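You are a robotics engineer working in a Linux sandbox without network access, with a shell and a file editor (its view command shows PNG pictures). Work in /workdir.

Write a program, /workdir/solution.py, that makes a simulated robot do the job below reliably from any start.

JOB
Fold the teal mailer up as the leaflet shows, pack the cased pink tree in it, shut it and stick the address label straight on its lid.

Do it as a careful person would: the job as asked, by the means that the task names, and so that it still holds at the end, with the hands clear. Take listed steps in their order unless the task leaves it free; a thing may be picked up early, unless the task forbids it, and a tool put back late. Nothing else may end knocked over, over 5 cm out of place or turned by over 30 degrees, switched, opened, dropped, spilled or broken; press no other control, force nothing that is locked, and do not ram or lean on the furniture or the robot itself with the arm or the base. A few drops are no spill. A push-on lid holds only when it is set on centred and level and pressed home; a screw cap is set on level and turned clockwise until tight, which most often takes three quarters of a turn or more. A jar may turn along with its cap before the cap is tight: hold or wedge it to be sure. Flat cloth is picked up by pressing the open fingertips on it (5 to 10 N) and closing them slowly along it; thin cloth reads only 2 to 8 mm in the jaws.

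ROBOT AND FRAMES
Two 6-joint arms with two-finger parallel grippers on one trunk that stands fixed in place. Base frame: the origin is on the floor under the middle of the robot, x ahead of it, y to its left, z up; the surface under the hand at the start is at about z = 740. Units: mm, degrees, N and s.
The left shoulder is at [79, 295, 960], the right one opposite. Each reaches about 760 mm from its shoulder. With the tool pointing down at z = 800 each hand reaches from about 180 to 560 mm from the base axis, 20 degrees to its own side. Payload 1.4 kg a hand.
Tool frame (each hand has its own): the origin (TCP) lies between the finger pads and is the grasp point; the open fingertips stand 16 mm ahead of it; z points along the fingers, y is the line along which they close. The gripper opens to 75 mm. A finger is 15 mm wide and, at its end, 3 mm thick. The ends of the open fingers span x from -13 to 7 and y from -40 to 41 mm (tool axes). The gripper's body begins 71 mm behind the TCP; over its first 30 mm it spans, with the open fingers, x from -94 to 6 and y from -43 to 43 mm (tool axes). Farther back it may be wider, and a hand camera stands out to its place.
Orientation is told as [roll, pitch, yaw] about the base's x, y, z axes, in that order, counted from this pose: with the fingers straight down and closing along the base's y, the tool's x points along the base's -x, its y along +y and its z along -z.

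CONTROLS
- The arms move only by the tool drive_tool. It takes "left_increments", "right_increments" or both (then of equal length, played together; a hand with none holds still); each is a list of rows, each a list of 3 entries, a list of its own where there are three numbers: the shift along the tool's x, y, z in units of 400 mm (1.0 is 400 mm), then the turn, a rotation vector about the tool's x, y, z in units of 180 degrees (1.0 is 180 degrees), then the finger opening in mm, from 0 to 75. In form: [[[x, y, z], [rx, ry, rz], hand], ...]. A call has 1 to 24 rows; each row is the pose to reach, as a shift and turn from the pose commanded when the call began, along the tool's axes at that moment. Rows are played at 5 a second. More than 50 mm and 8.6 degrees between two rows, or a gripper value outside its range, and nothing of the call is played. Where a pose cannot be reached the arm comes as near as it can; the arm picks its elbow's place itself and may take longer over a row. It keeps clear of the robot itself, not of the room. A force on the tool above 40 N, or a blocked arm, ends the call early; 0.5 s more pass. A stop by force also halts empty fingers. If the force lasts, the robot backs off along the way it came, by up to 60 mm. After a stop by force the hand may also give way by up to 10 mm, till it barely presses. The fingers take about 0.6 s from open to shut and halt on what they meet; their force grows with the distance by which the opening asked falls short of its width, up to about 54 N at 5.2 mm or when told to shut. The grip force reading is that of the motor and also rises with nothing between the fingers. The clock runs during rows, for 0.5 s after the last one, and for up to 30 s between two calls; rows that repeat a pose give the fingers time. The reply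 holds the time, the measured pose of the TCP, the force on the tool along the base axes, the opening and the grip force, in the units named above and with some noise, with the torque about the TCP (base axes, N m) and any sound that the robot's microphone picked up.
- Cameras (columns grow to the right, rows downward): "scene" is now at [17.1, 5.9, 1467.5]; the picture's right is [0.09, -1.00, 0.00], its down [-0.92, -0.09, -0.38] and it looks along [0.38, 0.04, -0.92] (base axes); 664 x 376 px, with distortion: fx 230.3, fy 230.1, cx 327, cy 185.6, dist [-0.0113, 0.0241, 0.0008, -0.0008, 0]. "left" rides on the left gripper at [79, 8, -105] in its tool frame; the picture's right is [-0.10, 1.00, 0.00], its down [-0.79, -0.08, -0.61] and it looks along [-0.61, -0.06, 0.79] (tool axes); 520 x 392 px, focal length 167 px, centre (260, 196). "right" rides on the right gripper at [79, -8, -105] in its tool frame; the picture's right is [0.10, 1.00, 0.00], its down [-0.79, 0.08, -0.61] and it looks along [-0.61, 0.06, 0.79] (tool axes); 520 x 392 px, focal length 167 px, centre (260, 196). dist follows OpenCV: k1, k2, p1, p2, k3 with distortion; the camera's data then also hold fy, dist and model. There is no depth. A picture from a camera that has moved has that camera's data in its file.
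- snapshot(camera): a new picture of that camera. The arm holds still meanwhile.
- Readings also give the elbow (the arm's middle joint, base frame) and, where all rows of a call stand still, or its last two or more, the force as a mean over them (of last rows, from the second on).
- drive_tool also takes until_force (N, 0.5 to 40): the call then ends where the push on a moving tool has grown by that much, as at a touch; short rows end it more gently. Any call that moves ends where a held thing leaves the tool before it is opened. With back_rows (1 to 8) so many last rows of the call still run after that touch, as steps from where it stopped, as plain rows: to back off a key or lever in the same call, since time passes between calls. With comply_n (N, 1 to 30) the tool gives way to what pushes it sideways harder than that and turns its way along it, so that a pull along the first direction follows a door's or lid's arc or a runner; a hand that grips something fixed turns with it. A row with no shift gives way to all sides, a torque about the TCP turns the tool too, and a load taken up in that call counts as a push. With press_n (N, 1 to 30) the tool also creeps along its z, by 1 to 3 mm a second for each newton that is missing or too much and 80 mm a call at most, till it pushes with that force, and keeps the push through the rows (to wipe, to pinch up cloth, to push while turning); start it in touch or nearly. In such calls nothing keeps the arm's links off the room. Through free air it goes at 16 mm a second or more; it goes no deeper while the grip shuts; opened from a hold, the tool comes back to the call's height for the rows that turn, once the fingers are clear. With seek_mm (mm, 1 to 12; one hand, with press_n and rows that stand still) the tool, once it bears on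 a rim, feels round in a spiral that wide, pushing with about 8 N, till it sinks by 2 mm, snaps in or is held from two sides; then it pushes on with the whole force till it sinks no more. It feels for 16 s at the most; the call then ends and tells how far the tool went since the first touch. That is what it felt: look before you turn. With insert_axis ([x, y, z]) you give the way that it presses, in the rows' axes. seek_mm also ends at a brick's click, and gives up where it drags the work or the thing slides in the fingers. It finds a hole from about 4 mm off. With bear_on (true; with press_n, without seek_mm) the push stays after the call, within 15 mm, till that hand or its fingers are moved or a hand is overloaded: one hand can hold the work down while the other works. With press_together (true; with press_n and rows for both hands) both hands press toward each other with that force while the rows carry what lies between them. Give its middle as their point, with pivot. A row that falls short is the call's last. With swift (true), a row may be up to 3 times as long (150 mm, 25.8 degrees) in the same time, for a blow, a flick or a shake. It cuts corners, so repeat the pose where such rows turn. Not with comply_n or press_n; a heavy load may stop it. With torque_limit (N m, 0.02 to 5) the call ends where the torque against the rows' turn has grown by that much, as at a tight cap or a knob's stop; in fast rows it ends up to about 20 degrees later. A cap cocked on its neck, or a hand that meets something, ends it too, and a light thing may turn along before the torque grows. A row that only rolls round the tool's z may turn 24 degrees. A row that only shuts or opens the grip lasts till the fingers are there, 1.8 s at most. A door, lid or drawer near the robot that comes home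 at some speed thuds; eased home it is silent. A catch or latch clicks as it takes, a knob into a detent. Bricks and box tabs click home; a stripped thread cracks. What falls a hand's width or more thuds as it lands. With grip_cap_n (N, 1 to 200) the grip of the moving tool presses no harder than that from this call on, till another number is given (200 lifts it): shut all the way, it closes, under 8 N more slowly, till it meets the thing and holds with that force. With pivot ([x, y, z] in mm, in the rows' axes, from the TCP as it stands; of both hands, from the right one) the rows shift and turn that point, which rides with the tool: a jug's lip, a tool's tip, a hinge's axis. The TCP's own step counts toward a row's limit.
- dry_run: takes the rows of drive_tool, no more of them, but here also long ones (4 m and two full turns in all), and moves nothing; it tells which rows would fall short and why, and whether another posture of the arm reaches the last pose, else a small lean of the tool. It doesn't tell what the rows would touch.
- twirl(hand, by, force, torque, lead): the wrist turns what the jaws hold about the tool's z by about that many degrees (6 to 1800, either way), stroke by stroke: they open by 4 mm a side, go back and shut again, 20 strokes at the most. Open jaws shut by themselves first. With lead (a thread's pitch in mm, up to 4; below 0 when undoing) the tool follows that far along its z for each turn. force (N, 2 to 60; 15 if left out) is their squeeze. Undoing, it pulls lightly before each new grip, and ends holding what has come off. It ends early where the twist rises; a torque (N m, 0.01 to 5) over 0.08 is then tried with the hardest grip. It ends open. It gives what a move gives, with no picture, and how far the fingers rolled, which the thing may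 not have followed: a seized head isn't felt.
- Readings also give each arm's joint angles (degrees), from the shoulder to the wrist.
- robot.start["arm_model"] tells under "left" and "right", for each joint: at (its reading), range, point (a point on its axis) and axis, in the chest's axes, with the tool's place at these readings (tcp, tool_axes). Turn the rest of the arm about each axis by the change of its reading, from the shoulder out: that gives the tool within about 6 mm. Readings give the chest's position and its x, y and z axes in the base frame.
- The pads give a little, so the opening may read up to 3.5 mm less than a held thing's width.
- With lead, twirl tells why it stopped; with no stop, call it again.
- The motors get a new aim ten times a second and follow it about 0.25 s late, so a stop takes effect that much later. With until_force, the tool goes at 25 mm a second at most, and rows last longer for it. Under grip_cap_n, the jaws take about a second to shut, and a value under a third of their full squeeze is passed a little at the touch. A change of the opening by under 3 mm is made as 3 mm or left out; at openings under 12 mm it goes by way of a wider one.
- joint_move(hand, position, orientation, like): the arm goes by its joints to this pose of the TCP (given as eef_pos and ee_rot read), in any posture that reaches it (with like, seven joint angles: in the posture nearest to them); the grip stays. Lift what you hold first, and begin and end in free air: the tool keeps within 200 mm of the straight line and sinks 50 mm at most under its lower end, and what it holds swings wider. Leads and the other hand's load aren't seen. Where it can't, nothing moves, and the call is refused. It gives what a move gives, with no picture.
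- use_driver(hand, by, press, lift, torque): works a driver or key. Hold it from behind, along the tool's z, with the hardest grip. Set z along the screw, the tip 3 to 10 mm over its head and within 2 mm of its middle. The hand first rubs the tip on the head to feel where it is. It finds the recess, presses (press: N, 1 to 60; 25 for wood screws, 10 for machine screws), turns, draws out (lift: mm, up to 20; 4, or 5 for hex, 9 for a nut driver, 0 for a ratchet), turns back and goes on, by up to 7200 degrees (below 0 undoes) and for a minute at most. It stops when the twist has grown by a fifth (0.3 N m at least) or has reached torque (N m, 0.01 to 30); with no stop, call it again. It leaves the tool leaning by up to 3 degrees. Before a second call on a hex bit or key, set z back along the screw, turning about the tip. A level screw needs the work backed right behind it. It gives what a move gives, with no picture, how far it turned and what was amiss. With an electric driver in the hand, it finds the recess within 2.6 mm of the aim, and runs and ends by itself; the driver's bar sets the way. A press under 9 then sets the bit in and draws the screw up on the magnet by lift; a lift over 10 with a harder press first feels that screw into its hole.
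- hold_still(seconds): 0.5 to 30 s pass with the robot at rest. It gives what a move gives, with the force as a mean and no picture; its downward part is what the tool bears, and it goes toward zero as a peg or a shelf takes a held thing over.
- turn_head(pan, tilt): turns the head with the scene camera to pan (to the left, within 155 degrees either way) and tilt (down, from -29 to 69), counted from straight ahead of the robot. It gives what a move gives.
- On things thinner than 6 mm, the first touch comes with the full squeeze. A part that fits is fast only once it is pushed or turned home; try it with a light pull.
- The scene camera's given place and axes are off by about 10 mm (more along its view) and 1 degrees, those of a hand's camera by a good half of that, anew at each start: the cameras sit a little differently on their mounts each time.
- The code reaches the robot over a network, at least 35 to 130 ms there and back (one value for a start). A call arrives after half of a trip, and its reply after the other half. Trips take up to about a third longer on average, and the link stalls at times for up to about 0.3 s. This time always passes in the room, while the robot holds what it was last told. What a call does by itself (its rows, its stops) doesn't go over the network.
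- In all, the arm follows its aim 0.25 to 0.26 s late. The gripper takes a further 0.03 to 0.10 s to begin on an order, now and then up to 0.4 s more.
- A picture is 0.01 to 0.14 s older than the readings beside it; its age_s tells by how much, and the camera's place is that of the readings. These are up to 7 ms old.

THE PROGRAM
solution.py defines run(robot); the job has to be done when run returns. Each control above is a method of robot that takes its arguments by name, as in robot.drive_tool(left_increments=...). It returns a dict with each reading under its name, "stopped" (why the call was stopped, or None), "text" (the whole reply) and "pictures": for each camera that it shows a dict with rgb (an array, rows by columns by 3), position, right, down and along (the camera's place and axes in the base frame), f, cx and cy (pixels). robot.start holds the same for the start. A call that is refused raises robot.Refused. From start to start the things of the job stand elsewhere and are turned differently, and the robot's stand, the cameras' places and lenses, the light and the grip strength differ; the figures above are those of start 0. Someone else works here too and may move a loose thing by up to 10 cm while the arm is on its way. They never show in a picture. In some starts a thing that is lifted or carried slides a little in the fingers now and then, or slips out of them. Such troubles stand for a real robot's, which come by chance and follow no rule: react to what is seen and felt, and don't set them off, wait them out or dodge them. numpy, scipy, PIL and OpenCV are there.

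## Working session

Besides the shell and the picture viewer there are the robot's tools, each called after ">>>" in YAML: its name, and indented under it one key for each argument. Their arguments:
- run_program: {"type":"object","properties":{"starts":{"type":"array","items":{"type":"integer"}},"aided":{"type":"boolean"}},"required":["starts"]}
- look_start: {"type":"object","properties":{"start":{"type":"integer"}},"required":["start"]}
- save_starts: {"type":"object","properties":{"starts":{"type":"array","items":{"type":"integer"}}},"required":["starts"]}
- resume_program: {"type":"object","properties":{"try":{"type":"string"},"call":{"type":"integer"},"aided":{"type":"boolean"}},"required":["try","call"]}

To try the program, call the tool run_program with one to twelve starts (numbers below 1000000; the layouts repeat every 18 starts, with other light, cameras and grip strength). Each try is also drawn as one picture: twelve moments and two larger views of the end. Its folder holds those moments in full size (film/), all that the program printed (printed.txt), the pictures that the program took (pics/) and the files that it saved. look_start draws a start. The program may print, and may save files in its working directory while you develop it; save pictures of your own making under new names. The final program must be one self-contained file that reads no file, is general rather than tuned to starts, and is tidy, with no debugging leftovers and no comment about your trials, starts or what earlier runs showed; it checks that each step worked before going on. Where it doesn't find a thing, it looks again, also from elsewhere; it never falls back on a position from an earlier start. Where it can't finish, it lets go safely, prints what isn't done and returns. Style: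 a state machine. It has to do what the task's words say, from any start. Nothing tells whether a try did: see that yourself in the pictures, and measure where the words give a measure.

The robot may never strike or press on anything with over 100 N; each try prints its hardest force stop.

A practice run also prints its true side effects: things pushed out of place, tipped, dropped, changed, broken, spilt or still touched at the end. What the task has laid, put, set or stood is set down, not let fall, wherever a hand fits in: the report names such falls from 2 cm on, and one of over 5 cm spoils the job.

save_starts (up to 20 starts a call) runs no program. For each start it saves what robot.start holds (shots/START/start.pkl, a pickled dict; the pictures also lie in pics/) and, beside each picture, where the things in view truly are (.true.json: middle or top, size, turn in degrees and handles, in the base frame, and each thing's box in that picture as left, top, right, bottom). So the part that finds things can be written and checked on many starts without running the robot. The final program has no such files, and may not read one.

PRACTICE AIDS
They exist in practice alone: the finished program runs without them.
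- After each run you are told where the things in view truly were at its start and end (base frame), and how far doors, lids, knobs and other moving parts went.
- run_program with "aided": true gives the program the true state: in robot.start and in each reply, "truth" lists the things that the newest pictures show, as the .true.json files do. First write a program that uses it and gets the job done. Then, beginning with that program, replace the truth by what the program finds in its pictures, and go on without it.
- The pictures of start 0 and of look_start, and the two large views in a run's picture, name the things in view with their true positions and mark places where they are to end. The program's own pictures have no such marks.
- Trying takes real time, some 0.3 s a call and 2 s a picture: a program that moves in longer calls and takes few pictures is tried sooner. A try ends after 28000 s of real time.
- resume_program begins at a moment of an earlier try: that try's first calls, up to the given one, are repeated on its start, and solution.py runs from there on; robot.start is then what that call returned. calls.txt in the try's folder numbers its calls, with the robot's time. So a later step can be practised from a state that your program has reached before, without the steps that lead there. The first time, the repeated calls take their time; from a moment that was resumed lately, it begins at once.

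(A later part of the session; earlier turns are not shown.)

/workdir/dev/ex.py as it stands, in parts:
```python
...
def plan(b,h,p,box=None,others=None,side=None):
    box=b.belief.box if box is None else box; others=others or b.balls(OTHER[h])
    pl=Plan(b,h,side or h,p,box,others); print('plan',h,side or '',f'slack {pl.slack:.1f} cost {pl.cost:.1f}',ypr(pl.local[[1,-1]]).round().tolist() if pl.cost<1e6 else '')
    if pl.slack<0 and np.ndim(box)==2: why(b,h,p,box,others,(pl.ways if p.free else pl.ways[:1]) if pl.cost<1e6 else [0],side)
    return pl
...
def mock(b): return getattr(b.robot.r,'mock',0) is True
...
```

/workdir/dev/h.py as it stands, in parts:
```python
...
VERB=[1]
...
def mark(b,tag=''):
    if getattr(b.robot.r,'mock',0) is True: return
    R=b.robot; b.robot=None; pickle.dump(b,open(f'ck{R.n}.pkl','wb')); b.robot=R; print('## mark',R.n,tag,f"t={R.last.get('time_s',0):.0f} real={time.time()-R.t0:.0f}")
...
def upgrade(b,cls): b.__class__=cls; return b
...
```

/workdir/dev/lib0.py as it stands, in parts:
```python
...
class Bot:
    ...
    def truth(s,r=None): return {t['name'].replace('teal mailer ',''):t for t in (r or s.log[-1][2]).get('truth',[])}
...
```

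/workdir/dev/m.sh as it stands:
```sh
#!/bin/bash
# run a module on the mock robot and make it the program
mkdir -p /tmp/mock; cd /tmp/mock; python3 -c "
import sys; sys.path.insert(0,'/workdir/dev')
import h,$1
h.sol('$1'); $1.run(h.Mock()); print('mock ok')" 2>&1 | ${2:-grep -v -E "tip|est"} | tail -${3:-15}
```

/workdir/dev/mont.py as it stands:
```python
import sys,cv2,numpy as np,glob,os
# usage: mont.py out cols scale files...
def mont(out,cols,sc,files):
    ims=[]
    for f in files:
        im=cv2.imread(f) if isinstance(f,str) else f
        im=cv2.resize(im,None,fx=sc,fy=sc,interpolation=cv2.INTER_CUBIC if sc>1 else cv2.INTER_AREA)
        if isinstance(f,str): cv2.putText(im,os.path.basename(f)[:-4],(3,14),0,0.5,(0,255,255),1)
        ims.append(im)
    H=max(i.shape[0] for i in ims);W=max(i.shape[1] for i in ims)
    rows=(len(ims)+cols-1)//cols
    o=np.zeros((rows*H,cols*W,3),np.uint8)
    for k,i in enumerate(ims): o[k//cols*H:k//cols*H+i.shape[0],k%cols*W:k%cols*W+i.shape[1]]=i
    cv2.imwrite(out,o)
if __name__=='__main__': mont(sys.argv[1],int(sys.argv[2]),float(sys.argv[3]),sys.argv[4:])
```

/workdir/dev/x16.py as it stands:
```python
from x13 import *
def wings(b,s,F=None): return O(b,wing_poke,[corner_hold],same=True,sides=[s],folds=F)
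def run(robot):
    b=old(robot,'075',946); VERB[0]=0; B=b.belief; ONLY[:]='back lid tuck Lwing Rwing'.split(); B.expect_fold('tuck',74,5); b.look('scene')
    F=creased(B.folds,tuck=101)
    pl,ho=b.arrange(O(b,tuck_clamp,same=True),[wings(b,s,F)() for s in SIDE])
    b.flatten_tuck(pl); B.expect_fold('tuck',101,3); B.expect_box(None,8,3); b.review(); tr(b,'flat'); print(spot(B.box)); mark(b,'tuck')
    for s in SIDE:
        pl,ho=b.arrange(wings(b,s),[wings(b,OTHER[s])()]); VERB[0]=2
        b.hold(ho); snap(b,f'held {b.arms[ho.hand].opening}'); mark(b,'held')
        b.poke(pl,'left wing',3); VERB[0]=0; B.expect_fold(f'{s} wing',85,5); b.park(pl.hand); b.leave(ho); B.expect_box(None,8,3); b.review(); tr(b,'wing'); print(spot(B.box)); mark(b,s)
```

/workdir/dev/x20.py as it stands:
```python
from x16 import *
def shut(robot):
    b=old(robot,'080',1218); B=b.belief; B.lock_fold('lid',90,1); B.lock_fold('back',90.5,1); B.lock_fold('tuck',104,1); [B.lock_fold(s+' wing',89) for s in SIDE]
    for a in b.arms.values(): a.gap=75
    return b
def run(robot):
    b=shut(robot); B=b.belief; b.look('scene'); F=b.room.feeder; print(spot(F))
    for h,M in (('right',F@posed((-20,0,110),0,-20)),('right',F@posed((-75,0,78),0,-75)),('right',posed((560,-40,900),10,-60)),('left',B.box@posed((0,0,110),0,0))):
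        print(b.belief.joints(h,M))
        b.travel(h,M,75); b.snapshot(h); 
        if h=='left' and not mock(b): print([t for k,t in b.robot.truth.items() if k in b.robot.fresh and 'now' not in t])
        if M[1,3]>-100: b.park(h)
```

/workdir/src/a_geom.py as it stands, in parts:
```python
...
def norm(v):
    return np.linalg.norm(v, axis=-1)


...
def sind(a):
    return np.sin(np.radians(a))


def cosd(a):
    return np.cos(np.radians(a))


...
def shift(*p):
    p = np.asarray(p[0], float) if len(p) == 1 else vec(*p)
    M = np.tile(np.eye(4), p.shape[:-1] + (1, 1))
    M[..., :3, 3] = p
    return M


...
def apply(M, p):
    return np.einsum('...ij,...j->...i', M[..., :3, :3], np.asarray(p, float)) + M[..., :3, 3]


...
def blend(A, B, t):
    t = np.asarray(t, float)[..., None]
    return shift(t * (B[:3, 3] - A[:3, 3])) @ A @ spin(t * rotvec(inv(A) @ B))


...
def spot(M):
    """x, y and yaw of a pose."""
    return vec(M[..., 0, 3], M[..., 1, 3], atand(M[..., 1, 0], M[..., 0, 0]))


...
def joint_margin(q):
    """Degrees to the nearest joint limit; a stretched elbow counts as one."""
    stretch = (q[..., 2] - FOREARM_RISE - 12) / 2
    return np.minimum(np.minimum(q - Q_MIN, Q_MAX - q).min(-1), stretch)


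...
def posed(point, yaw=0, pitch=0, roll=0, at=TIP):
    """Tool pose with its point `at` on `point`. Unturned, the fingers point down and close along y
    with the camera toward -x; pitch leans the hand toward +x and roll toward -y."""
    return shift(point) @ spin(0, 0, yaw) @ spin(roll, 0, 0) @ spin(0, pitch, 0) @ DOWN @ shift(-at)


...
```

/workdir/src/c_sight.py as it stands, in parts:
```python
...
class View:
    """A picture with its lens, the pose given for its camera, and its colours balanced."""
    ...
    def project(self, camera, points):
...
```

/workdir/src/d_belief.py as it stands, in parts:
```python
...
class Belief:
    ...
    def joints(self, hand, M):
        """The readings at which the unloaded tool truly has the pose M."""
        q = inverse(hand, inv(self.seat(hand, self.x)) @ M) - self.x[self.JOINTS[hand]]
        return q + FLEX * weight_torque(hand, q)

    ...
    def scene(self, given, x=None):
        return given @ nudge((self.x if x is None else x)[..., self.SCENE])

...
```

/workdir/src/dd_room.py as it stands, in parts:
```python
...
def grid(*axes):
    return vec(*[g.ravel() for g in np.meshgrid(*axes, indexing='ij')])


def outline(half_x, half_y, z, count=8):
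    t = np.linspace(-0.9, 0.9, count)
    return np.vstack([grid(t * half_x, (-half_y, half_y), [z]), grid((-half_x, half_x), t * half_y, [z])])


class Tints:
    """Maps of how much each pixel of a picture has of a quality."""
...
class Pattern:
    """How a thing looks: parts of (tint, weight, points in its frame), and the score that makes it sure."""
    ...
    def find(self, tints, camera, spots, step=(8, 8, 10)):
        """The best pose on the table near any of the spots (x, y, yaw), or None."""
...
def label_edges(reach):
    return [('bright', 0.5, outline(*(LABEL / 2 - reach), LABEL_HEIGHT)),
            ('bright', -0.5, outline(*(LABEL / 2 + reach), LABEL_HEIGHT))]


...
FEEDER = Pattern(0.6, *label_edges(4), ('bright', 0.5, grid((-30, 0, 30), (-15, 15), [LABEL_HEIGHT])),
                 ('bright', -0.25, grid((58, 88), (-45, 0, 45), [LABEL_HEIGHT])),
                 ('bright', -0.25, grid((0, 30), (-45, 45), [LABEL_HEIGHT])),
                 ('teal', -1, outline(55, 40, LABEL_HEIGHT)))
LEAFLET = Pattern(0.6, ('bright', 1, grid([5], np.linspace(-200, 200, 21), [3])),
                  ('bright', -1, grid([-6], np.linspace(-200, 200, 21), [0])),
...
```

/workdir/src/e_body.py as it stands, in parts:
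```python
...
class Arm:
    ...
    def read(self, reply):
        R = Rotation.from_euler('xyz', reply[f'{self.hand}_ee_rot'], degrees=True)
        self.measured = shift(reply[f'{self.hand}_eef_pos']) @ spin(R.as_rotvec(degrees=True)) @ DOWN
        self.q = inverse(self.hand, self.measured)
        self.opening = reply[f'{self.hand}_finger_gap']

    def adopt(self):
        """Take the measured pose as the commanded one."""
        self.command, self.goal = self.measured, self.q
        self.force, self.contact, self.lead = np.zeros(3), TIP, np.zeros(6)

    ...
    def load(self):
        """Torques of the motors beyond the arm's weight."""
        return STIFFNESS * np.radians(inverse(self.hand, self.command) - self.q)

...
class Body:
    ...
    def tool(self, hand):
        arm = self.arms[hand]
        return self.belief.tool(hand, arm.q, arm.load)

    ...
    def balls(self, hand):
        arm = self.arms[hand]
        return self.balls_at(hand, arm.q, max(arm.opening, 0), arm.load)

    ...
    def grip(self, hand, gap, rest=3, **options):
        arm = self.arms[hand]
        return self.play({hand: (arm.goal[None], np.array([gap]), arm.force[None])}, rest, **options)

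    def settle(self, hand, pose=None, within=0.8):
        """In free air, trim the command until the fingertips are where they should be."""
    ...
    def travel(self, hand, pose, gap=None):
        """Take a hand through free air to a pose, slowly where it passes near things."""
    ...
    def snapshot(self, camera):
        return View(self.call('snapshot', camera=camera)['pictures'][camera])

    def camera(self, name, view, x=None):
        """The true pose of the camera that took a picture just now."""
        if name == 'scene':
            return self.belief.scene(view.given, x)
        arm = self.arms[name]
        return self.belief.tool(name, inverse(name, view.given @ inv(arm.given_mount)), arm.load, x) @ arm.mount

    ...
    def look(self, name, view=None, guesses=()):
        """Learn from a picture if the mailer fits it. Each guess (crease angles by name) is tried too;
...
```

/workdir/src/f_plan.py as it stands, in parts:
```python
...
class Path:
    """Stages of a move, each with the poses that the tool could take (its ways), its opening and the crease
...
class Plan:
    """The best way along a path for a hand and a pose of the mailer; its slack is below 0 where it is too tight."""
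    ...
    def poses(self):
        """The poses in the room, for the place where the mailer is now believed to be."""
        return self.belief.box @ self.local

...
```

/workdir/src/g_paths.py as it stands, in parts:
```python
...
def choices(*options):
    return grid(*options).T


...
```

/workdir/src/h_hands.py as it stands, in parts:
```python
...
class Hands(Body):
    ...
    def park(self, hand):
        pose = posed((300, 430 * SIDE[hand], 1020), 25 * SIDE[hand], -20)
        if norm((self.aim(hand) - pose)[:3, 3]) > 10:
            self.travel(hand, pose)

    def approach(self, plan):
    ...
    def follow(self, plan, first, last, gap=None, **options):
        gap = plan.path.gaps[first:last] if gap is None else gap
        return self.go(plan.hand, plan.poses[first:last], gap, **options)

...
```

```bash
cd /workdir; cat > src/k_label.py <<'E'
from j_mover import *

# ---------------------------------------------------------------------------
# The address label
# ---------------------------------------------------------------------------

STUCK = shift(2, -15, WALL)   # the label on the lid, where the leaflet draws it
NIP = -27.0                   # the fingertips hold the label up to here, from its middle
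FREE = LABEL[0] / 2 - NIP


def label_path(folds, origin):
    """The fingers nip the end that overhangs the feeder, one above and one below. On the lid the free end
    touches first; the hand swings down round it, and then draws its lower finger out."""
    flip, pitch, slant, slope = choices((1, -1), (-30, -15, 0, 15, 30), (25, 33, 41, 50, 58), (28, 36, 45))

    def nip(x, z, tilt):
        return posed((x, 0, z), 90 * flip, pitch, -flip * (90 - tilt))

    laid = [STUCK @ nip(NIP + FREE * (1 - cosd(a)), FREE * sind(a), slope) for a in (60, 30, 5)]
    return Path([(origin @ nip(NIP - 45, 12, slant), 24, folds), (origin @ nip(NIP, 0, slant), 24, folds),
                 (origin @ nip(NIP - 25, 60, slant), 3, folds)] + [(pose, 3, folds) for pose in laid]
                + [(STUCK @ nip(NIP - 35, 15, slope), 12, folds)], ('lid', 'front', 'tuck'),
                bias=slant / 15 + slope / 15 + abs(pitch) / 30)


class Labeller(Mover):
    def label_plan(self):
        feeder, box = self.room.feeder, self.belief.box
        path, self.room.feeder = label_path(self.belief.folds, inv(box) @ feeder @ shift(0, 0, LABEL_HEIGHT)), None
        plans = [Plan(self, hand, 'left', path, box, self.balls(OTHER[hand])) for hand in SIDE]
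        self.room.feeder = feeder
        return min((plan for plan in plans if plan.slack > -2), key=lambda plan: plan.cost, default=None)

    def see_label(self, hand):
        """Look at the feeder from above."""
        views = self.room.feeder @ posed((-10, 0, 135), *choices(range(-90, 91, 15), (-20, 0, 20)))
        self.travel(hand, views[joint_margin(self.belief.joints(hand, views)).argmax()], 75)
        view = self.snapshot(hand)
        near = spot(self.room.feeder) + grid(*2 * [np.arange(-40, 41, 8)], np.arange(-20, 21, 10))
        return FEEDER.find(Tints(view), self.camera(hand, view), near)
E
cat > dev/x21.py <<'E'
from x20 import *
from k_label import *
def run(robot):
    b=upgrade(shut(robot),Labeller); B=b.belief; VERB[0]=0; b.look('scene'); pl=b.label_plan(); h=pl.hand; print(h,pl.slack,ypr(pl.local).round().tolist())
    F=b.see_label(h); print(spot(b.room.feeder),F is not None and spot(F),FEEDER.last)
    if not mock(b): b.room.feeder=F
    F=b.room.feeder; pl=b.label_plan()
    b.travel(h,pl.poses[0],24); b.settle(h); b.snapshot(h)
    b.go(h,F@shift(-25,0,0)@inv(F)@pl.poses[1]); b.settle(h); b.follow(pl,1,2,pace=5,rest=1); b.snapshot(h); mark(b,'open')
    b.grip(h,0,rest=4,grip_cap_n=20); b.snapshot(h); print(b.arms[h].opening)
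    def lab(t):
        b.snapshot(h); b.snapshot('scene')
        if not mock(b): print(t,b.robot.truth['address label'],b.robot.truth['label feeder']['centre'],b.arms[h].opening)
    b.go(h,blend(pl.poses[1],pl.poses[2],.3),pace=4,rest=1); lab('third')
    b.follow(pl,2,3,pace=6,rest=1); lab('up'); mark(b,'up')
    b.travel(h,shift(0,0,30)@pl.poses[3]); lab('over'); mark(b,'over')
E
dev/m.sh x21 "grep -v est" 20
```

```text
right 13.243522950606462 [[87.0, -0.0, -65.0], [87.0, -0.0, -65.0], [87.0, -0.0, -65.0], [90.0, 0.0, -54.0], [90.0, 0.0, -54.0], [90.0, 0.0, -54.0], [90.0, 0.0, -54.0]]
[ 561.  -287.    17.9] False 0.21878421306610107
  MOCK clear right [126.4  -5.3  61.9  88.6 502.9]
  MOCK clear right [126.4  -4.3  69.9  88.6 502.9]
2.2
mock ok
```

>>> resume_program:
  try: "080_start8"
  call: 1218
  aided: true

```text
start 8: the program ran to its end; ended at 2035 s after 28 calls; force stops 0; side effects: none; picture: runs/082_start8/film.png
truly, at the start (base frame, mm): teal mailer middle [401.0, 14.0, 741.0], turned -96.0 degrees; cased pink tree middle [578.0, 191.0, 760.0], turned 142.0 degrees; teal mailer inside top [405.0, 14.0, 743.0], turned -96.0 degrees; address label middle [566.0, -280.0, 815.0], turned -73.0 degrees; orange carnelian tree middle [371.0, 485.0, 772.0], turned -90.0 degrees; yellow citrine tree middle [406.0, 425.0, 772.0], turned -90.0 degrees; purple amethyst tree middle [451.0, 485.0, 772.0], turned -90.0 degrees; blue sodalite tree middle [486.0, 425.0, 772.0], turned -90.0 degrees; stepped side middle [483.0, 551.0, 850.0], turned -90.0 degrees; stepped side middle [483.0, 599.0, 850.0], turned -90.0 degrees; slotted block middle [484.0, 575.0, 750.0], turned -90.0 degrees; green aventurine tree middle [536.0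, 485.0, 772.0], turned -90.0 degrees; new roller middle [531.0, -750.0, 766.0], turned -90.0 degrees; roller cradle middle [531.0, -745.0, 752.0], turned -90.0 degrees; red garnet tree middle [571.0, 425.0, 772.0], turned -90.0 degrees; teal mailer left inner wall middle [421.0, 195.0, 741.0], turned to 0.0 degrees (shut 90.0, open 0.0)
truly, at the end (base frame, mm): teal mailer middle [343.0, -32.0, 741.0], turned -70.0 degrees; address label middle [566.0, -280.0, 815.0], turned -73.0 degrees; teal mailer lid middle [343.0, -32.0, 798.0], turned to 89.7 degrees (shut 90.0, open 0.0); teal mailer right wall top middle [372.0, -112.0, 800.0], turned to 80.5 degrees (shut 90.0, open 0.0); teal mailer tuck flap middle [296.0, -49.0, 773.0], turned to 103.3 degrees (shut 90.0, open 0.0); teal mailer front wall middle [287.0, -52.0, 770.0], turned to 89.5 degrees (shut 90.0, open 0.0); teal mailer right inner wall middle [371.0, -108.0, 772.0], turned to 98.7 degrees (shut 90.0, open 0.0); teal mailer right outer wall middle [373.0, -115.0, 771.0], turned to 89.6 degrees (shut 90.0, open 0.0); teal mailer back wall middle [398.0, -12.0, 771.0], turned to 91.3 degrees (shut 90.0, open 0.0); teal mailer left wall top middle [314.0, 48.0, 800.0], turned to 79.1 degrees (shut 90.0, open 0.0); teal mailer left lid wing middle [316.0, 41.0, 777.0], turned to 88.9 degrees (shut 90.0, open 0.0); teal mailer left inner wall middle [315.0, 45.0, 772.0], turned to 100.0 degrees (shut 90.0, open 0.0); teal mailer left outer wall middle [313.0, 51.0, 771.0], turned to 89.6 degrees (shut 90.0, open 0.0); orange carnelian tree middle [371.0, 485.0, 772.0], turned -90.0 degrees; yellow citrine tree middle [406.0, 425.0, 772.0], turned -90.0 degrees; purple amethyst tree middle [451.0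, 485.0, 772.0], turned -90.0 degrees
truly, parts that move: teal mailer left inner wall turns from 90 (shut) to 0 (open) degrees: 0 at the start, 0 to 100 on the way, 100 at the end; teal mailer right wall top turns from 90 (shut) to 0 (open) degrees: 80.5 at the start, 80.5 to 80.5 on the way, 80.5 at the end; teal mailer right outer wall turns from 90 (shut) to 0 (open) degrees: 89.6 at the start, 89.6 to 89.6 on the way, 89.6 at the end; teal mailer right inner wall turns from 90 (shut) to 0 (open) degrees: 98.7 at the start, 98.7 to 98.7 on the way, 98.7 at the end; teal mailer back wall turns from 90 (shut) to 0 (open) degrees: 91.3 at the start, 91.3 to 91.3 on the way, 91.3 at the end; teal mailer lid turns from 90 (shut) to 0 (open) degrees: 89.7 at the start, 89.7 to 89.7 on the way, 89.7 at the end; teal mailer front wall turns from 90 (shut) to 0 (open) degrees: 89.5 at the start, 89.5 to 89.5 on the way, 89.5 at the end; teal mailer left lid wing turns from 90 (shut) to 0 (open) degrees: 88.9 at the start, 88.9 to 88.9 on the way, 88.9 at the end
right 2.263039115893676 [[-92.0, 0.0, 65.0], [-92.0, 0.0, 65.0], [-92.0, 0.0, 65.0], [-90.0, -0.0, 45.0], [-90.0, -0.0, 45.0], [-90.0, -0.0, 45.0], [-90.0, -0.0, 45.0]]
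[ 561.  -287.    17.9] [ 558.1 -289.    14.7] 1.3797610998153687
## mark 1235 open t=2024 real=16
0.8
third {'name': 'address label', 'centre': [566.0, -280.0, 815.0], 'size': [56.0, 86.0, 0.0], 'yaw': -73.0, 'tilt': 0, 'foot_top_z': [814.0, 816.0]} [604.0, -269.0, 777.0] 0.8
up {'name': 'address label', 'centre': [566.0, -280.0, 815.0], 'size': [56.0, 86.0, 0.0], 'yaw': -73.0, 'tilt': 0, 'foot_top_z': [814.0, 816.0]} [604.0, -269.0, 777.0] 3.6
## mark 1243 up t=2032 real=23
over {'name': 'address label', 'centre': [566.0, -280.0, 815.0], 'size': [56.0, 86.0, 0.0], 'yaw': -73.0, 'tilt': 0, 'foot_top_z': [814.0, 816.0]} [604.0, -269.0, 777.0] 3.6
## mark 1246 over t=2034 real=25
```

```bash
cd /workdir; python3 - <<'E'
import cv2,glob,numpy as np,sys
sys.path.insert(0,'dev'); from mont import mont
R=sorted(glob.glob('runs/*'))[-1]; fs=sorted(glob.glob(R+'/pics/*right.png'))[-7:]; sc=sorted(glob.glob(R+'/pics/*scene.png'))[-2:]
mont('w/a.png',3,2,[cv2.imread(f)[90:250,160:360] for f in fs]+[cv2.imread(f)[30:190,300:500] for f in sc])
E
```

```text
(no output)
```

View /workdir/w/a.png

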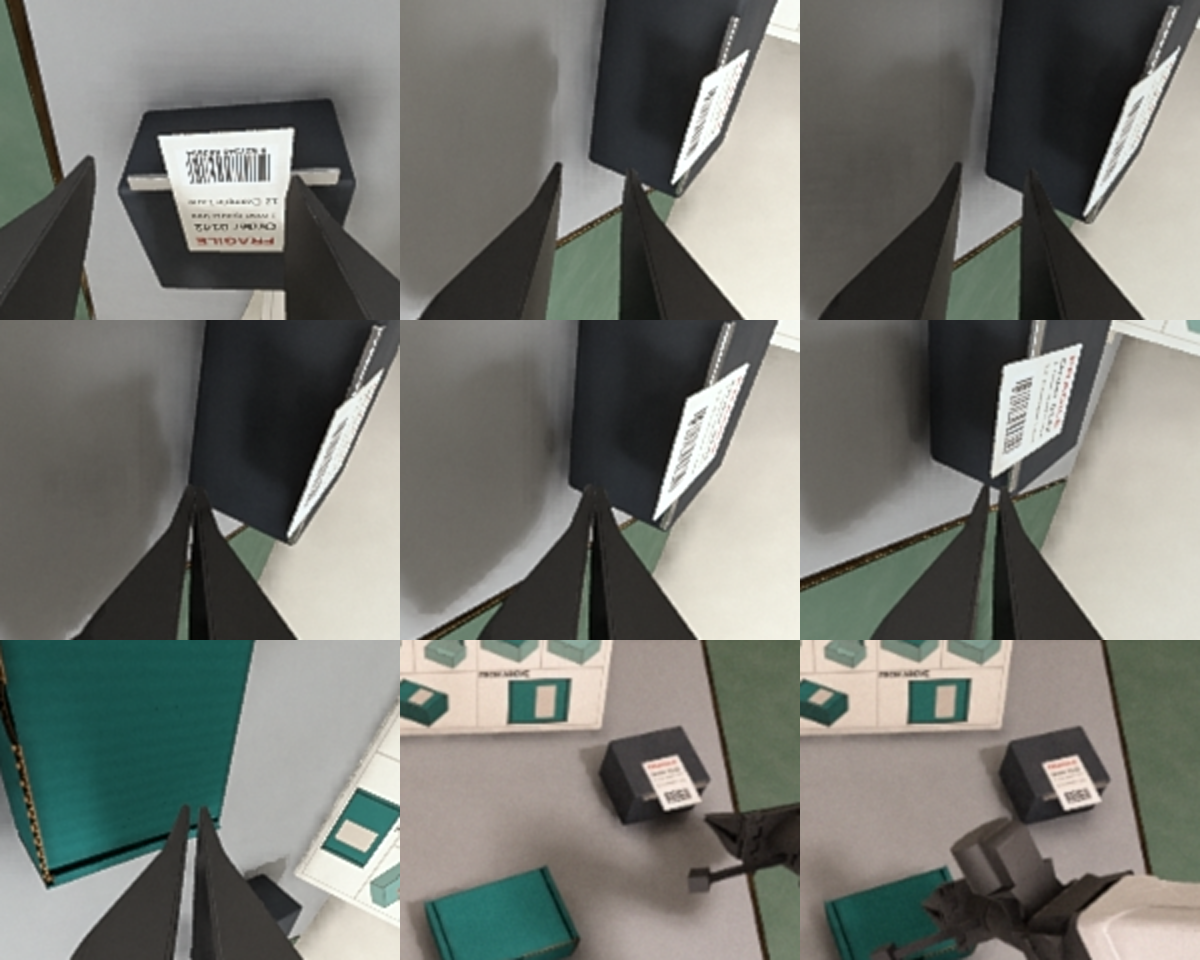

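```bash
cd /workdir; cat > dev/t38.py <<'E'
from x21 import *
import json
b=pickle.load(open('/workdir/runs/082_start8/ck1235.pkl','rb')); B=b.belief; F=b.room.feeder; a=b.arms['right']
print(apply(inv(F)@b.tool('right'),TIP),apply(inv(F)@b.aim('right'),TIP),a.q,B.x[:36].round(1),apply(a.measured,TIP),apply(b.tool('right'),TIP))
fs=sorted(glob.glob('/workdir/runs/082_start8/pics/*right.png'))[-7:-4]; ims=[]
for f in fs:
    d=json.load(open(f[:-4]+'.json')); d['rgb']=cv2.imread(f)[...,::-1]; v=View(d); C=b.camera('right',v); im=cv2.resize(cv2.imread(f),None,fx=2,fy=2)
    for P,c in ((outline(43,28,75),(0,0,255)),(shift(0,0,0)[:1,:3]*0+grid([-20],np.linspace(-59,59,9),(0,75)),(0,255,0))):
        for u in v.project(C,apply(F,P)): cv2.circle(im,tuple((2*u+1).astype(int)),2,c,-1)
    ims.append(im[100:520,320:740])
from mont import mont; mont('/workdir/w/a.png',3,1,ims)
E
python3 dev/t38.py
```

```text
[-60.2 -14.4  40.4] [-27.   0.  75.] [-15.8  39.  138.4 -51.5  66.1  69.5] [-0.6 -0.  -0.  -0.6 -1.8  2.4  0.   0.4 -0.2 -0.  -0.2  1.3  0.1  1.  -0.   0.3  0.2  0.  -0.1 -1.6  0.  -0.3 -0.2 -0.   0.6 -6.  -0.2  0.  -0.8 -0.1 -1.5 -1.9  1.9  0.7 -0.4  1. ] [ 504.1 -310.5  779.3] [ 503.5 -318.2  780.4]
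```

View /workdir/w/a.png

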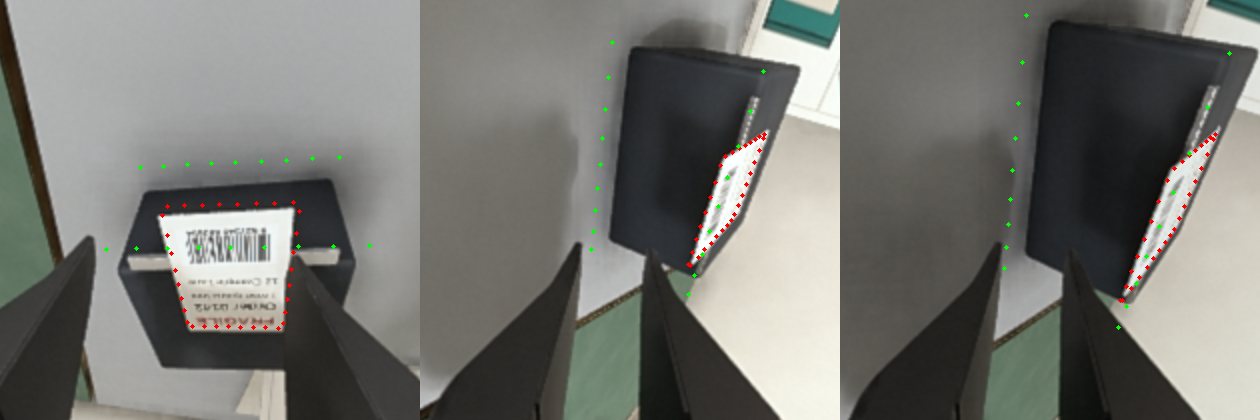

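```bash
cd /workdir; python3 - <<'E'
p='src/h_hands.py'; s=open(p).read()
s=s.replace('''        pose = posed((300, 430 * SIDE[hand], 1020), 25 * SIDE[hand], -20)
        if norm((self.aim(hand) - pose)[:3, 3]) > 10:
            self.travel(hand, pose)
''','''        """Take a hand out of the way. There, in free air, it shows whether its command is still known."""
        pose = posed((300, 430 * SIDE[hand], 1020), 25 * SIDE[hand], -20)
        for _ in range(2):
            if norm((self.aim(hand) - pose)[:3, 3]) > 10:
                self.travel(hand, pose)
            if norm(apply(self.aim(hand), TIP) - apply(self.tool(hand), TIP)) > 7:
                self.arms[hand].adopt()
''')
open(p,'w').write(s)
p='src/dd_room.py'; s=open(p).read()
s=s.replace('''LEAFLET = Pattern(0.6,''','''LABEL_ON_FEEDER = Pattern(0.4, *label_edges(1.2), *label_edges(3))
LEAFLET = Pattern(0.6,''')
open(p,'w').write(s)
p='src/k_label.py'; s=open(p).read()
s=s.replace('''        return FEEDER.find(Tints(view), self.camera(hand, view), near)
''','''        tints, camera = Tints(view), self.camera(hand, view)
        found = FEEDER.find(tints, camera, near)
        return None if found is None else LABEL_ON_FEEDER.find(tints, camera, spot(found)[None], (4, 4, 4))
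''')
open(p,'w').write(s)
E
sed -i "s/VERB\[0\]=0; b.look('scene'); pl/VERB[0]=0; b.review(); pl/; s/b.follow(pl,2,3,pace=6/b.follow(pl,2,3,gap=0,pace=6/; s/FEEDER.last/LABEL_ON_FEEDER.__dict__.get('last')/" dev/x21.py; dev/m.sh x21 "grep -v est" 3
```

```text
  MOCK clear right [126.4  -4.3  69.9  88.6 502.9]
2.2
mock ok
```

>>> resume_program:
  try: "080_start8"
  call: 1218
  aided: true

```text
start 8: the program ran to its end; ended at 2034 s after 28 calls; force stops 0; side effects: none; picture: runs/083_start8/film.png
truly, at the start (base frame, mm): teal mailer middle [401.0, 14.0, 741.0], turned -96.0 degrees; cased pink tree middle [578.0, 191.0, 760.0], turned 142.0 degrees; teal mailer inside top [405.0, 14.0, 743.0], turned -96.0 degrees; address label middle [566.0, -280.0, 815.0], turned -73.0 degrees; orange carnelian tree middle [371.0, 485.0, 772.0], turned -90.0 degrees; yellow citrine tree middle [406.0, 425.0, 772.0], turned -90.0 degrees; purple amethyst tree middle [451.0, 485.0, 772.0], turned -90.0 degrees; blue sodalite tree middle [486.0, 425.0, 772.0], turned -90.0 degrees; stepped side middle [483.0, 551.0, 850.0], turned -90.0 degrees; stepped side middle [483.0, 599.0, 850.0], turned -90.0 degrees; slotted block middle [484.0, 575.0, 750.0], turned -90.0 degrees; green aventurine tree middle [536.0, 485.0, 772.0], turned -90.0 degrees; new roller middle [531.0, -750.0, 766.0], turned -90.0 degrees; roller cradle middle [531.0, -745.0, 752.0], turned -90.0 degrees; red garnet tree middle [571.0, 425.0, 772.0], turned -90.0 degrees; teal mailer left inner wall middle [421.0, 195.0, 741.0], turned to 0.0 degrees (shut 90.0, open 0.0)
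truly, at the end (base frame, mm): teal mailer middle [343.0, -32.0, 741.0], turned -70.0 degrees; address label middle [566.0, -280.0, 815.0], turned -73.0 degrees; teal mailer lid middle [343.0, -32.0, 798.0], turned to 89.7 degrees (shut 90.0, open 0.0); teal mailer right wall top middle [372.0, -112.0, 800.0], turned to 80.5 degrees (shut 90.0, open 0.0); teal mailer tuck flap middle [296.0, -49.0, 773.0], turned to 103.3 degrees (shut 90.0, open 0.0); teal mailer front wall middle [287.0, -52.0, 770.0], turned to 89.5 degrees (shut 90.0, open 0.0); teal mailer right inner wall middle [371.0, -108.0, 772.0], turned to 98.7 degrees (shut 90.0, open 0.0); teal mailer right outer wall middle [373.0, -115.0, 771.0], turned to 89.6 degrees (shut 90.0, open 0.0); teal mailer left wall top middle [314.0, 48.0, 800.0], turned to 79.1 degrees (shut 90.0, open 0.0); teal mailer back wall middle [398.0, -12.0, 771.0], turned to 91.3 degrees (shut 90.0, open 0.0); teal mailer left lid wing middle [316.0, 41.0, 777.0], turned to 88.9 degrees (shut 90.0, open 0.0); teal mailer left inner wall middle [315.0, 45.0, 772.0], turned to 100.0 degrees (shut 90.0, open 0.0); teal mailer left outer wall middle [313.0, 51.0, 771.0], turned to 89.6 degrees (shut 90.0, open 0.0); orange carnelian tree middle [371.0, 485.0, 772.0], turned -90.0 degrees; yellow citrine tree middle [406.0, 425.0, 772.0], turned -90.0 degrees; purple amethyst tree middle [451.0, 485.0, 772.0], turned -90.0 degrees
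truly, parts that move: teal mailer left inner wall turns from 90 (shut) to 0 (open) degrees: 0 at the start, 0 to 100 on the way, 100 at the end; teal mailer right wall top turns from 90 (shut) to 0 (open) degrees: 80.5 at the start, 80.5 to 80.5 on the way, 80.5 at the end; teal mailer right outer wall turns from 90 (shut) to 0 (open) degrees: 89.6 at the start, 89.6 to 89.6 on the way, 89.6 at the end; teal mailer right inner wall turns from 90 (shut) to 0 (open) degrees: 98.7 at the start, 98.7 to 98.7 on the way, 98.7 at the end; teal mailer back wall turns from 90 (shut) to 0 (open) degrees: 91.3 at the start, 91.3 to 91.3 on the way, 91.3 at the end; teal mailer lid turns from 90 (shut) to 0 (open) degrees: 89.7 at the start, 89.7 to 89.7 on the way, 89.7 at the end; teal mailer front wall turns from 90 (shut) to 0 (open) degrees: 89.5 at the start, 89.5 to 89.5 on the way, 89.5 at the end; teal mailer left wall top turns from 90 (shut) to 0 (open) degrees: 79.1 at the start, 79.1 to 79.1 on the way, 79.1 at the end
right 2.263039115893676 [[-92.0, 0.0, 65.0], [-92.0, 0.0, 65.0], [-92.0, 0.0, 65.0], [-90.0, -0.0, 45.0], [-90.0, -0.0, 45.0], [-90.0, -0.0, 45.0], [-90.0, -0.0, 45.0]]
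[ 561.  -287.    17.9] [ 561.6 -289.5   16.2] 1.266235113143921
## mark 1235 open t=2024 real=15
0.8
third {'name': 'address label', 'centre': [566.0, -280.0, 815.0], 'size': [56.0, 86.0, 0.0], 'yaw': -73.0, 'tilt': 0, 'foot_top_z': [814.0, 816.0]} [604.0, -269.0, 777.0] 0.8
up {'name': 'address label', 'centre': [566.0, -280.0, 815.0], 'size': [56.0, 86.0, 0.0], 'yaw': -73.0, 'tilt': 0, 'foot_top_z': [814.0, 816.0]} [604.0, -269.0, 777.0] 0.8
## mark 1243 up t=2031 real=23
over {'name': 'address label', 'centre': [566.0, -280.0, 815.0], 'size': [56.0, 86.0, 0.0], 'yaw': -73.0, 'tilt': 0, 'foot_top_z': [814.0, 816.0]} [604.0, -269.0, 777.0] 0.8
## mark 1246 over t=2034 real=26
```

```bash
cd /workdir; python3 - <<'E'
import cv2,glob,numpy as np,sys
sys.path.insert(0,'dev'); from mont import mont
R=sorted(glob.glob('runs/*'))[-1]; fs=sorted(glob.glob(R+'/pics/*right.png'))[-6:]; sc=sorted(glob.glob(R+'/pics/*scene.png'))[-3:]
mont('w/a.png',3,2,[cv2.imread(f)[70:230,160:360] for f in fs]+[cv2.imread(f)[30:190,300:500] for f in sc])
E
```

```text
(no output)
```

View /workdir/w/a.png

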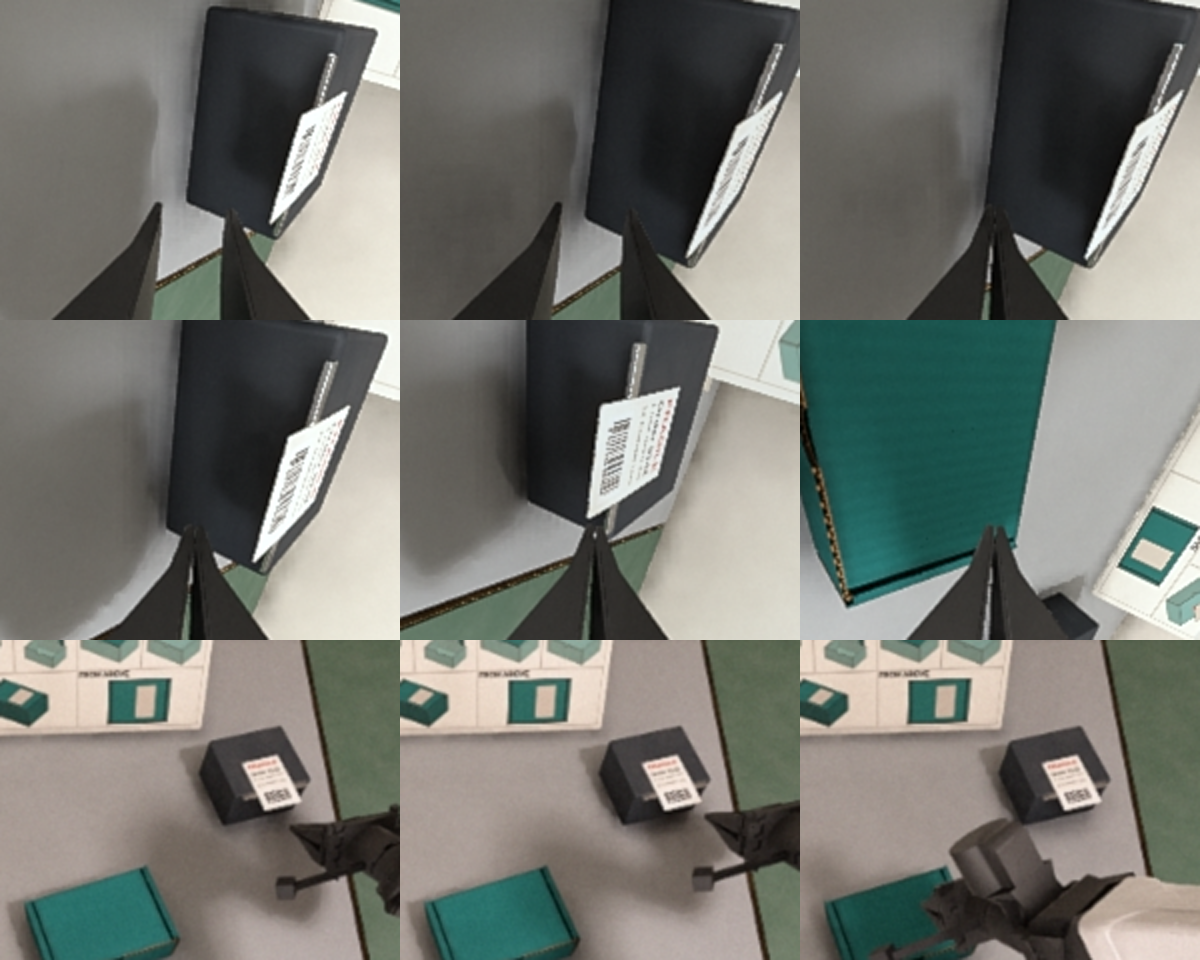

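```bash
cd /workdir; python3 - <<'E'
import sys; sys.path.insert(0,'dev')
from x21 import *
b=pickle.load(open('/workdir/runs/080_start8/ck1218.pkl','rb'))
for h,a in b.arms.items(): print(h,a.goal-a.q,apply(b.aim(h),TIP)-apply(b.tool(h),TIP))
p='src/h_hands.py'; s=open(p).read()
s=s.replace("if norm(apply(self.aim(hand), TIP) - apply(self.tool(hand), TIP)) > 7:","if abs(self.arms[hand].goal - self.arms[hand].q).max() > 1.5:")
open(p,'w').write(s)
E
grep -n "def review" -A6 src/j_mover.py | head -8; tail -32 runs/083_start8/calls.txt | head -8 | cut -c1-200
```

```text
left [-0.  0. -0. -0. -0. -0.] [0.1 0.1 0. ]
right [-4.  -4.   3.7 -4.  -7.7 -2.1] [1.6 4.7 0.1]
50:    def review(self):
51-        """Take both hands out of the way, and look at the mailer."""
52-        for hand in SIDE:
53-            self.park(hand)
54-        return self.look('scene')
55-
56-    def free_round(self, boxes, folds):
1215 1998.4 s drive_tool
1216 1998.5 s snapshot
1217 2002.8 s drive_tool
1218 2002.8 s snapshot
1219 2002.9 s snapshot
1220 2006.0 s drive_tool
1221 2006.1 s snapshot
1222 2008.0 s drive_tool
```

>>> resume_program:
  try: "080_start8"
  call: 1218
  aided: true

```text
start 8: the program ran to its end; ended at 2033 s after 27 calls; force stops 0; side effects: post label is still touched; picture: runs/084_start8/film.png
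truly, at the start (base frame, mm): teal mailer middle [401.0, 14.0, 741.0], turned -96.0 degrees; cased pink tree middle [578.0, 191.0, 760.0], turned 142.0 degrees; teal mailer inside top [405.0, 14.0, 743.0], turned -96.0 degrees; address label middle [566.0, -280.0, 815.0], turned -73.0 degrees; orange carnelian tree middle [371.0, 485.0, 772.0], turned -90.0 degrees; yellow citrine tree middle [406.0, 425.0, 772.0], turned -90.0 degrees; purple amethyst tree middle [451.0, 485.0, 772.0], turned -90.0 degrees; blue sodalite tree middle [486.0, 425.0, 772.0], turned -90.0 degrees; stepped side middle [483.0, 551.0, 850.0], turned -90.0 degrees; stepped side middle [483.0, 599.0, 850.0], turned -90.0 degrees; slotted block middle [484.0, 575.0, 750.0], turned -90.0 degrees; green aventurine tree middle [536.0, 485.0, 772.0], turned -90.0 degrees; new roller middle [531.0, -750.0, 766.0], turned -90.0 degrees; roller cradle middle [531.0, -745.0, 752.0], turned -90.0 degrees; red garnet tree middle [571.0, 425.0, 772.0], turned -90.0 degrees; teal mailer left inner wall middle [421.0, 195.0, 741.0], turned to 0.0 degrees (shut 90.0, open 0.0)
truly, at the end (base frame, mm): teal mailer inside top [347.0, -30.0, 743.0], turned -70.0 degrees; address label middle [371.0, -37.0, 873.0], turned -70.0 degrees; teal mailer lid middle [343.0, -32.0, 798.0], turned to 89.7 degrees (shut 90.0, open 0.0); teal mailer right wall top middle [372.0, -112.0, 800.0], turned to 80.5 degrees (shut 90.0, open 0.0); teal mailer tuck flap middle [296.0, -49.0, 773.0], turned to 103.3 degrees (shut 90.0, open 0.0); teal mailer front wall middle [287.0, -52.0, 770.0], turned to 89.5 degrees (shut 90.0, open 0.0); teal mailer left wall top middle [314.0, 48.0, 800.0], turned to 79.1 degrees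 (shut 90.0, open 0.0); teal mailer right inner wall middle [371.0, -108.0, 772.0], turned to 98.7 degrees (shut 90.0, open 0.0); teal mailer back wall middle [398.0, -12.0, 771.0], turned to 91.3 degrees (shut 90.0, open 0.0); teal mailer right outer wall middle [373.0, -115.0, 771.0], turned to 89.6 degrees (shut 90.0, open 0.0); teal mailer left lid wing middle [316.0, 41.0, 777.0], turned to 88.9 degrees (shut 90.0, open 0.0); teal mailer left inner wall middle [315.0, 45.0, 772.0], turned to 100.0 degrees (shut 90.0, open 0.0); teal mailer left outer wall middle [313.0, 51.0, 771.0], turned to 89.6 degrees (shut 90.0, open 0.0); orange carnelian tree middle [371.0, 485.0, 772.0], turned -90.0 degrees; yellow citrine tree middle [406.0, 425.0, 772.0], turned -90.0 degrees; purple amethyst tree middle [451.0, 485.0, 772.0], turned -90.0 degrees
truly, parts that move: teal mailer left inner wall turns from 90 (shut) to 0 (open) degrees: 0 at the start, 0 to 100 on the way, 100 at the end; teal mailer right wall top turns from 90 (shut) to 0 (open) degrees: 80.5 at the start, 80.5 to 80.5 on the way, 80.5 at the end; teal mailer right outer wall turns from 90 (shut) to 0 (open) degrees: 89.6 at the start, 89.6 to 89.6 on the way, 89.6 at the end; teal mailer right inner wall turns from 90 (shut) to 0 (open) degrees: 98.7 at the start, 98.7 to 98.7 on the way, 98.7 at the end; teal mailer back wall turns from 90 (shut) to 0 (open) degrees: 91.3 at the start, 91.3 to 91.3 on the way, 91.3 at the end; teal mailer lid turns from 90 (shut) to 0 (open) degrees: 89.7 at the start, 89.7 to 89.7 on the way, 89.7 at the end; teal mailer front wall turns from 90 (shut) to 0 (open) degrees: 89.5 at the start, 89.5 to 89.5 on the way, 89.5 at the end; teal mailer left wall top turns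 from 90 (shut) to 0 (open) degrees: 79.1 at the start, 79.1 to 79.1 on the way, 79.1 at the end
right 2.263039115893676 [[-92.0, 0.0, 65.0], [-92.0, 0.0, 65.0], [-92.0, 0.0, 65.0], [-90.0, -0.0, 45.0], [-90.0, -0.0, 45.0], [-90.0, -0.0, 45.0], [-90.0, -0.0, 45.0]]
[ 561.  -287.    17.9] [ 566.9 -288.4   16.1] 1.070073127746582
## mark 1234 open t=2023 real=15
0.8
third {'name': 'address label', 'centre': [558.0, -281.0, 828.0], 'size': [56.0, 86.0, 0.0], 'yaw': -74.0, 'tilt': 16, 'foot_top_z': [815.0, 841.0]} [604.0, -269.0, 777.0] 0.8
up {'name': 'address label', 'centre': [538.0, -286.0, 861.0], 'size': [56.0, 86.0, 0.0], 'yaw': -74.0, 'tilt': 31, 'foot_top_z': [839.0, 882.0]} [604.0, -269.0, 777.0] 0.8
## mark 1242 up t=2030 real=27
over {'name': 'address label', 'centre': [371.0, -37.0, 873.0], 'size': [56.0, 86.0, 0.0], 'yaw': -70.0, 'tilt': 49, 'foot_top_z': [840.0, 905.0]} [604.0, -269.0, 777.0] 0.8
## mark 1245 over t=2033 real=32
```

```bash
cd /workdir; python3 - <<'E'
import cv2,glob,numpy as np,sys
sys.path.insert(0,'dev'); from mont import mont
R=sorted(glob.glob('runs/*'))[-1]; fs=sorted(glob.glob(R+'/pics/*right.png'))[-6:]; sc=sorted(glob.glob(R+'/pics/*scene.png'))[-3:]
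mont('w/a.png',3,2,[cv2.imread(f)[70:230,160:360] for f in fs]+[cv2.imread(f)[30:190,300:500] for f in sc])
E
```

```text
(no output)
```

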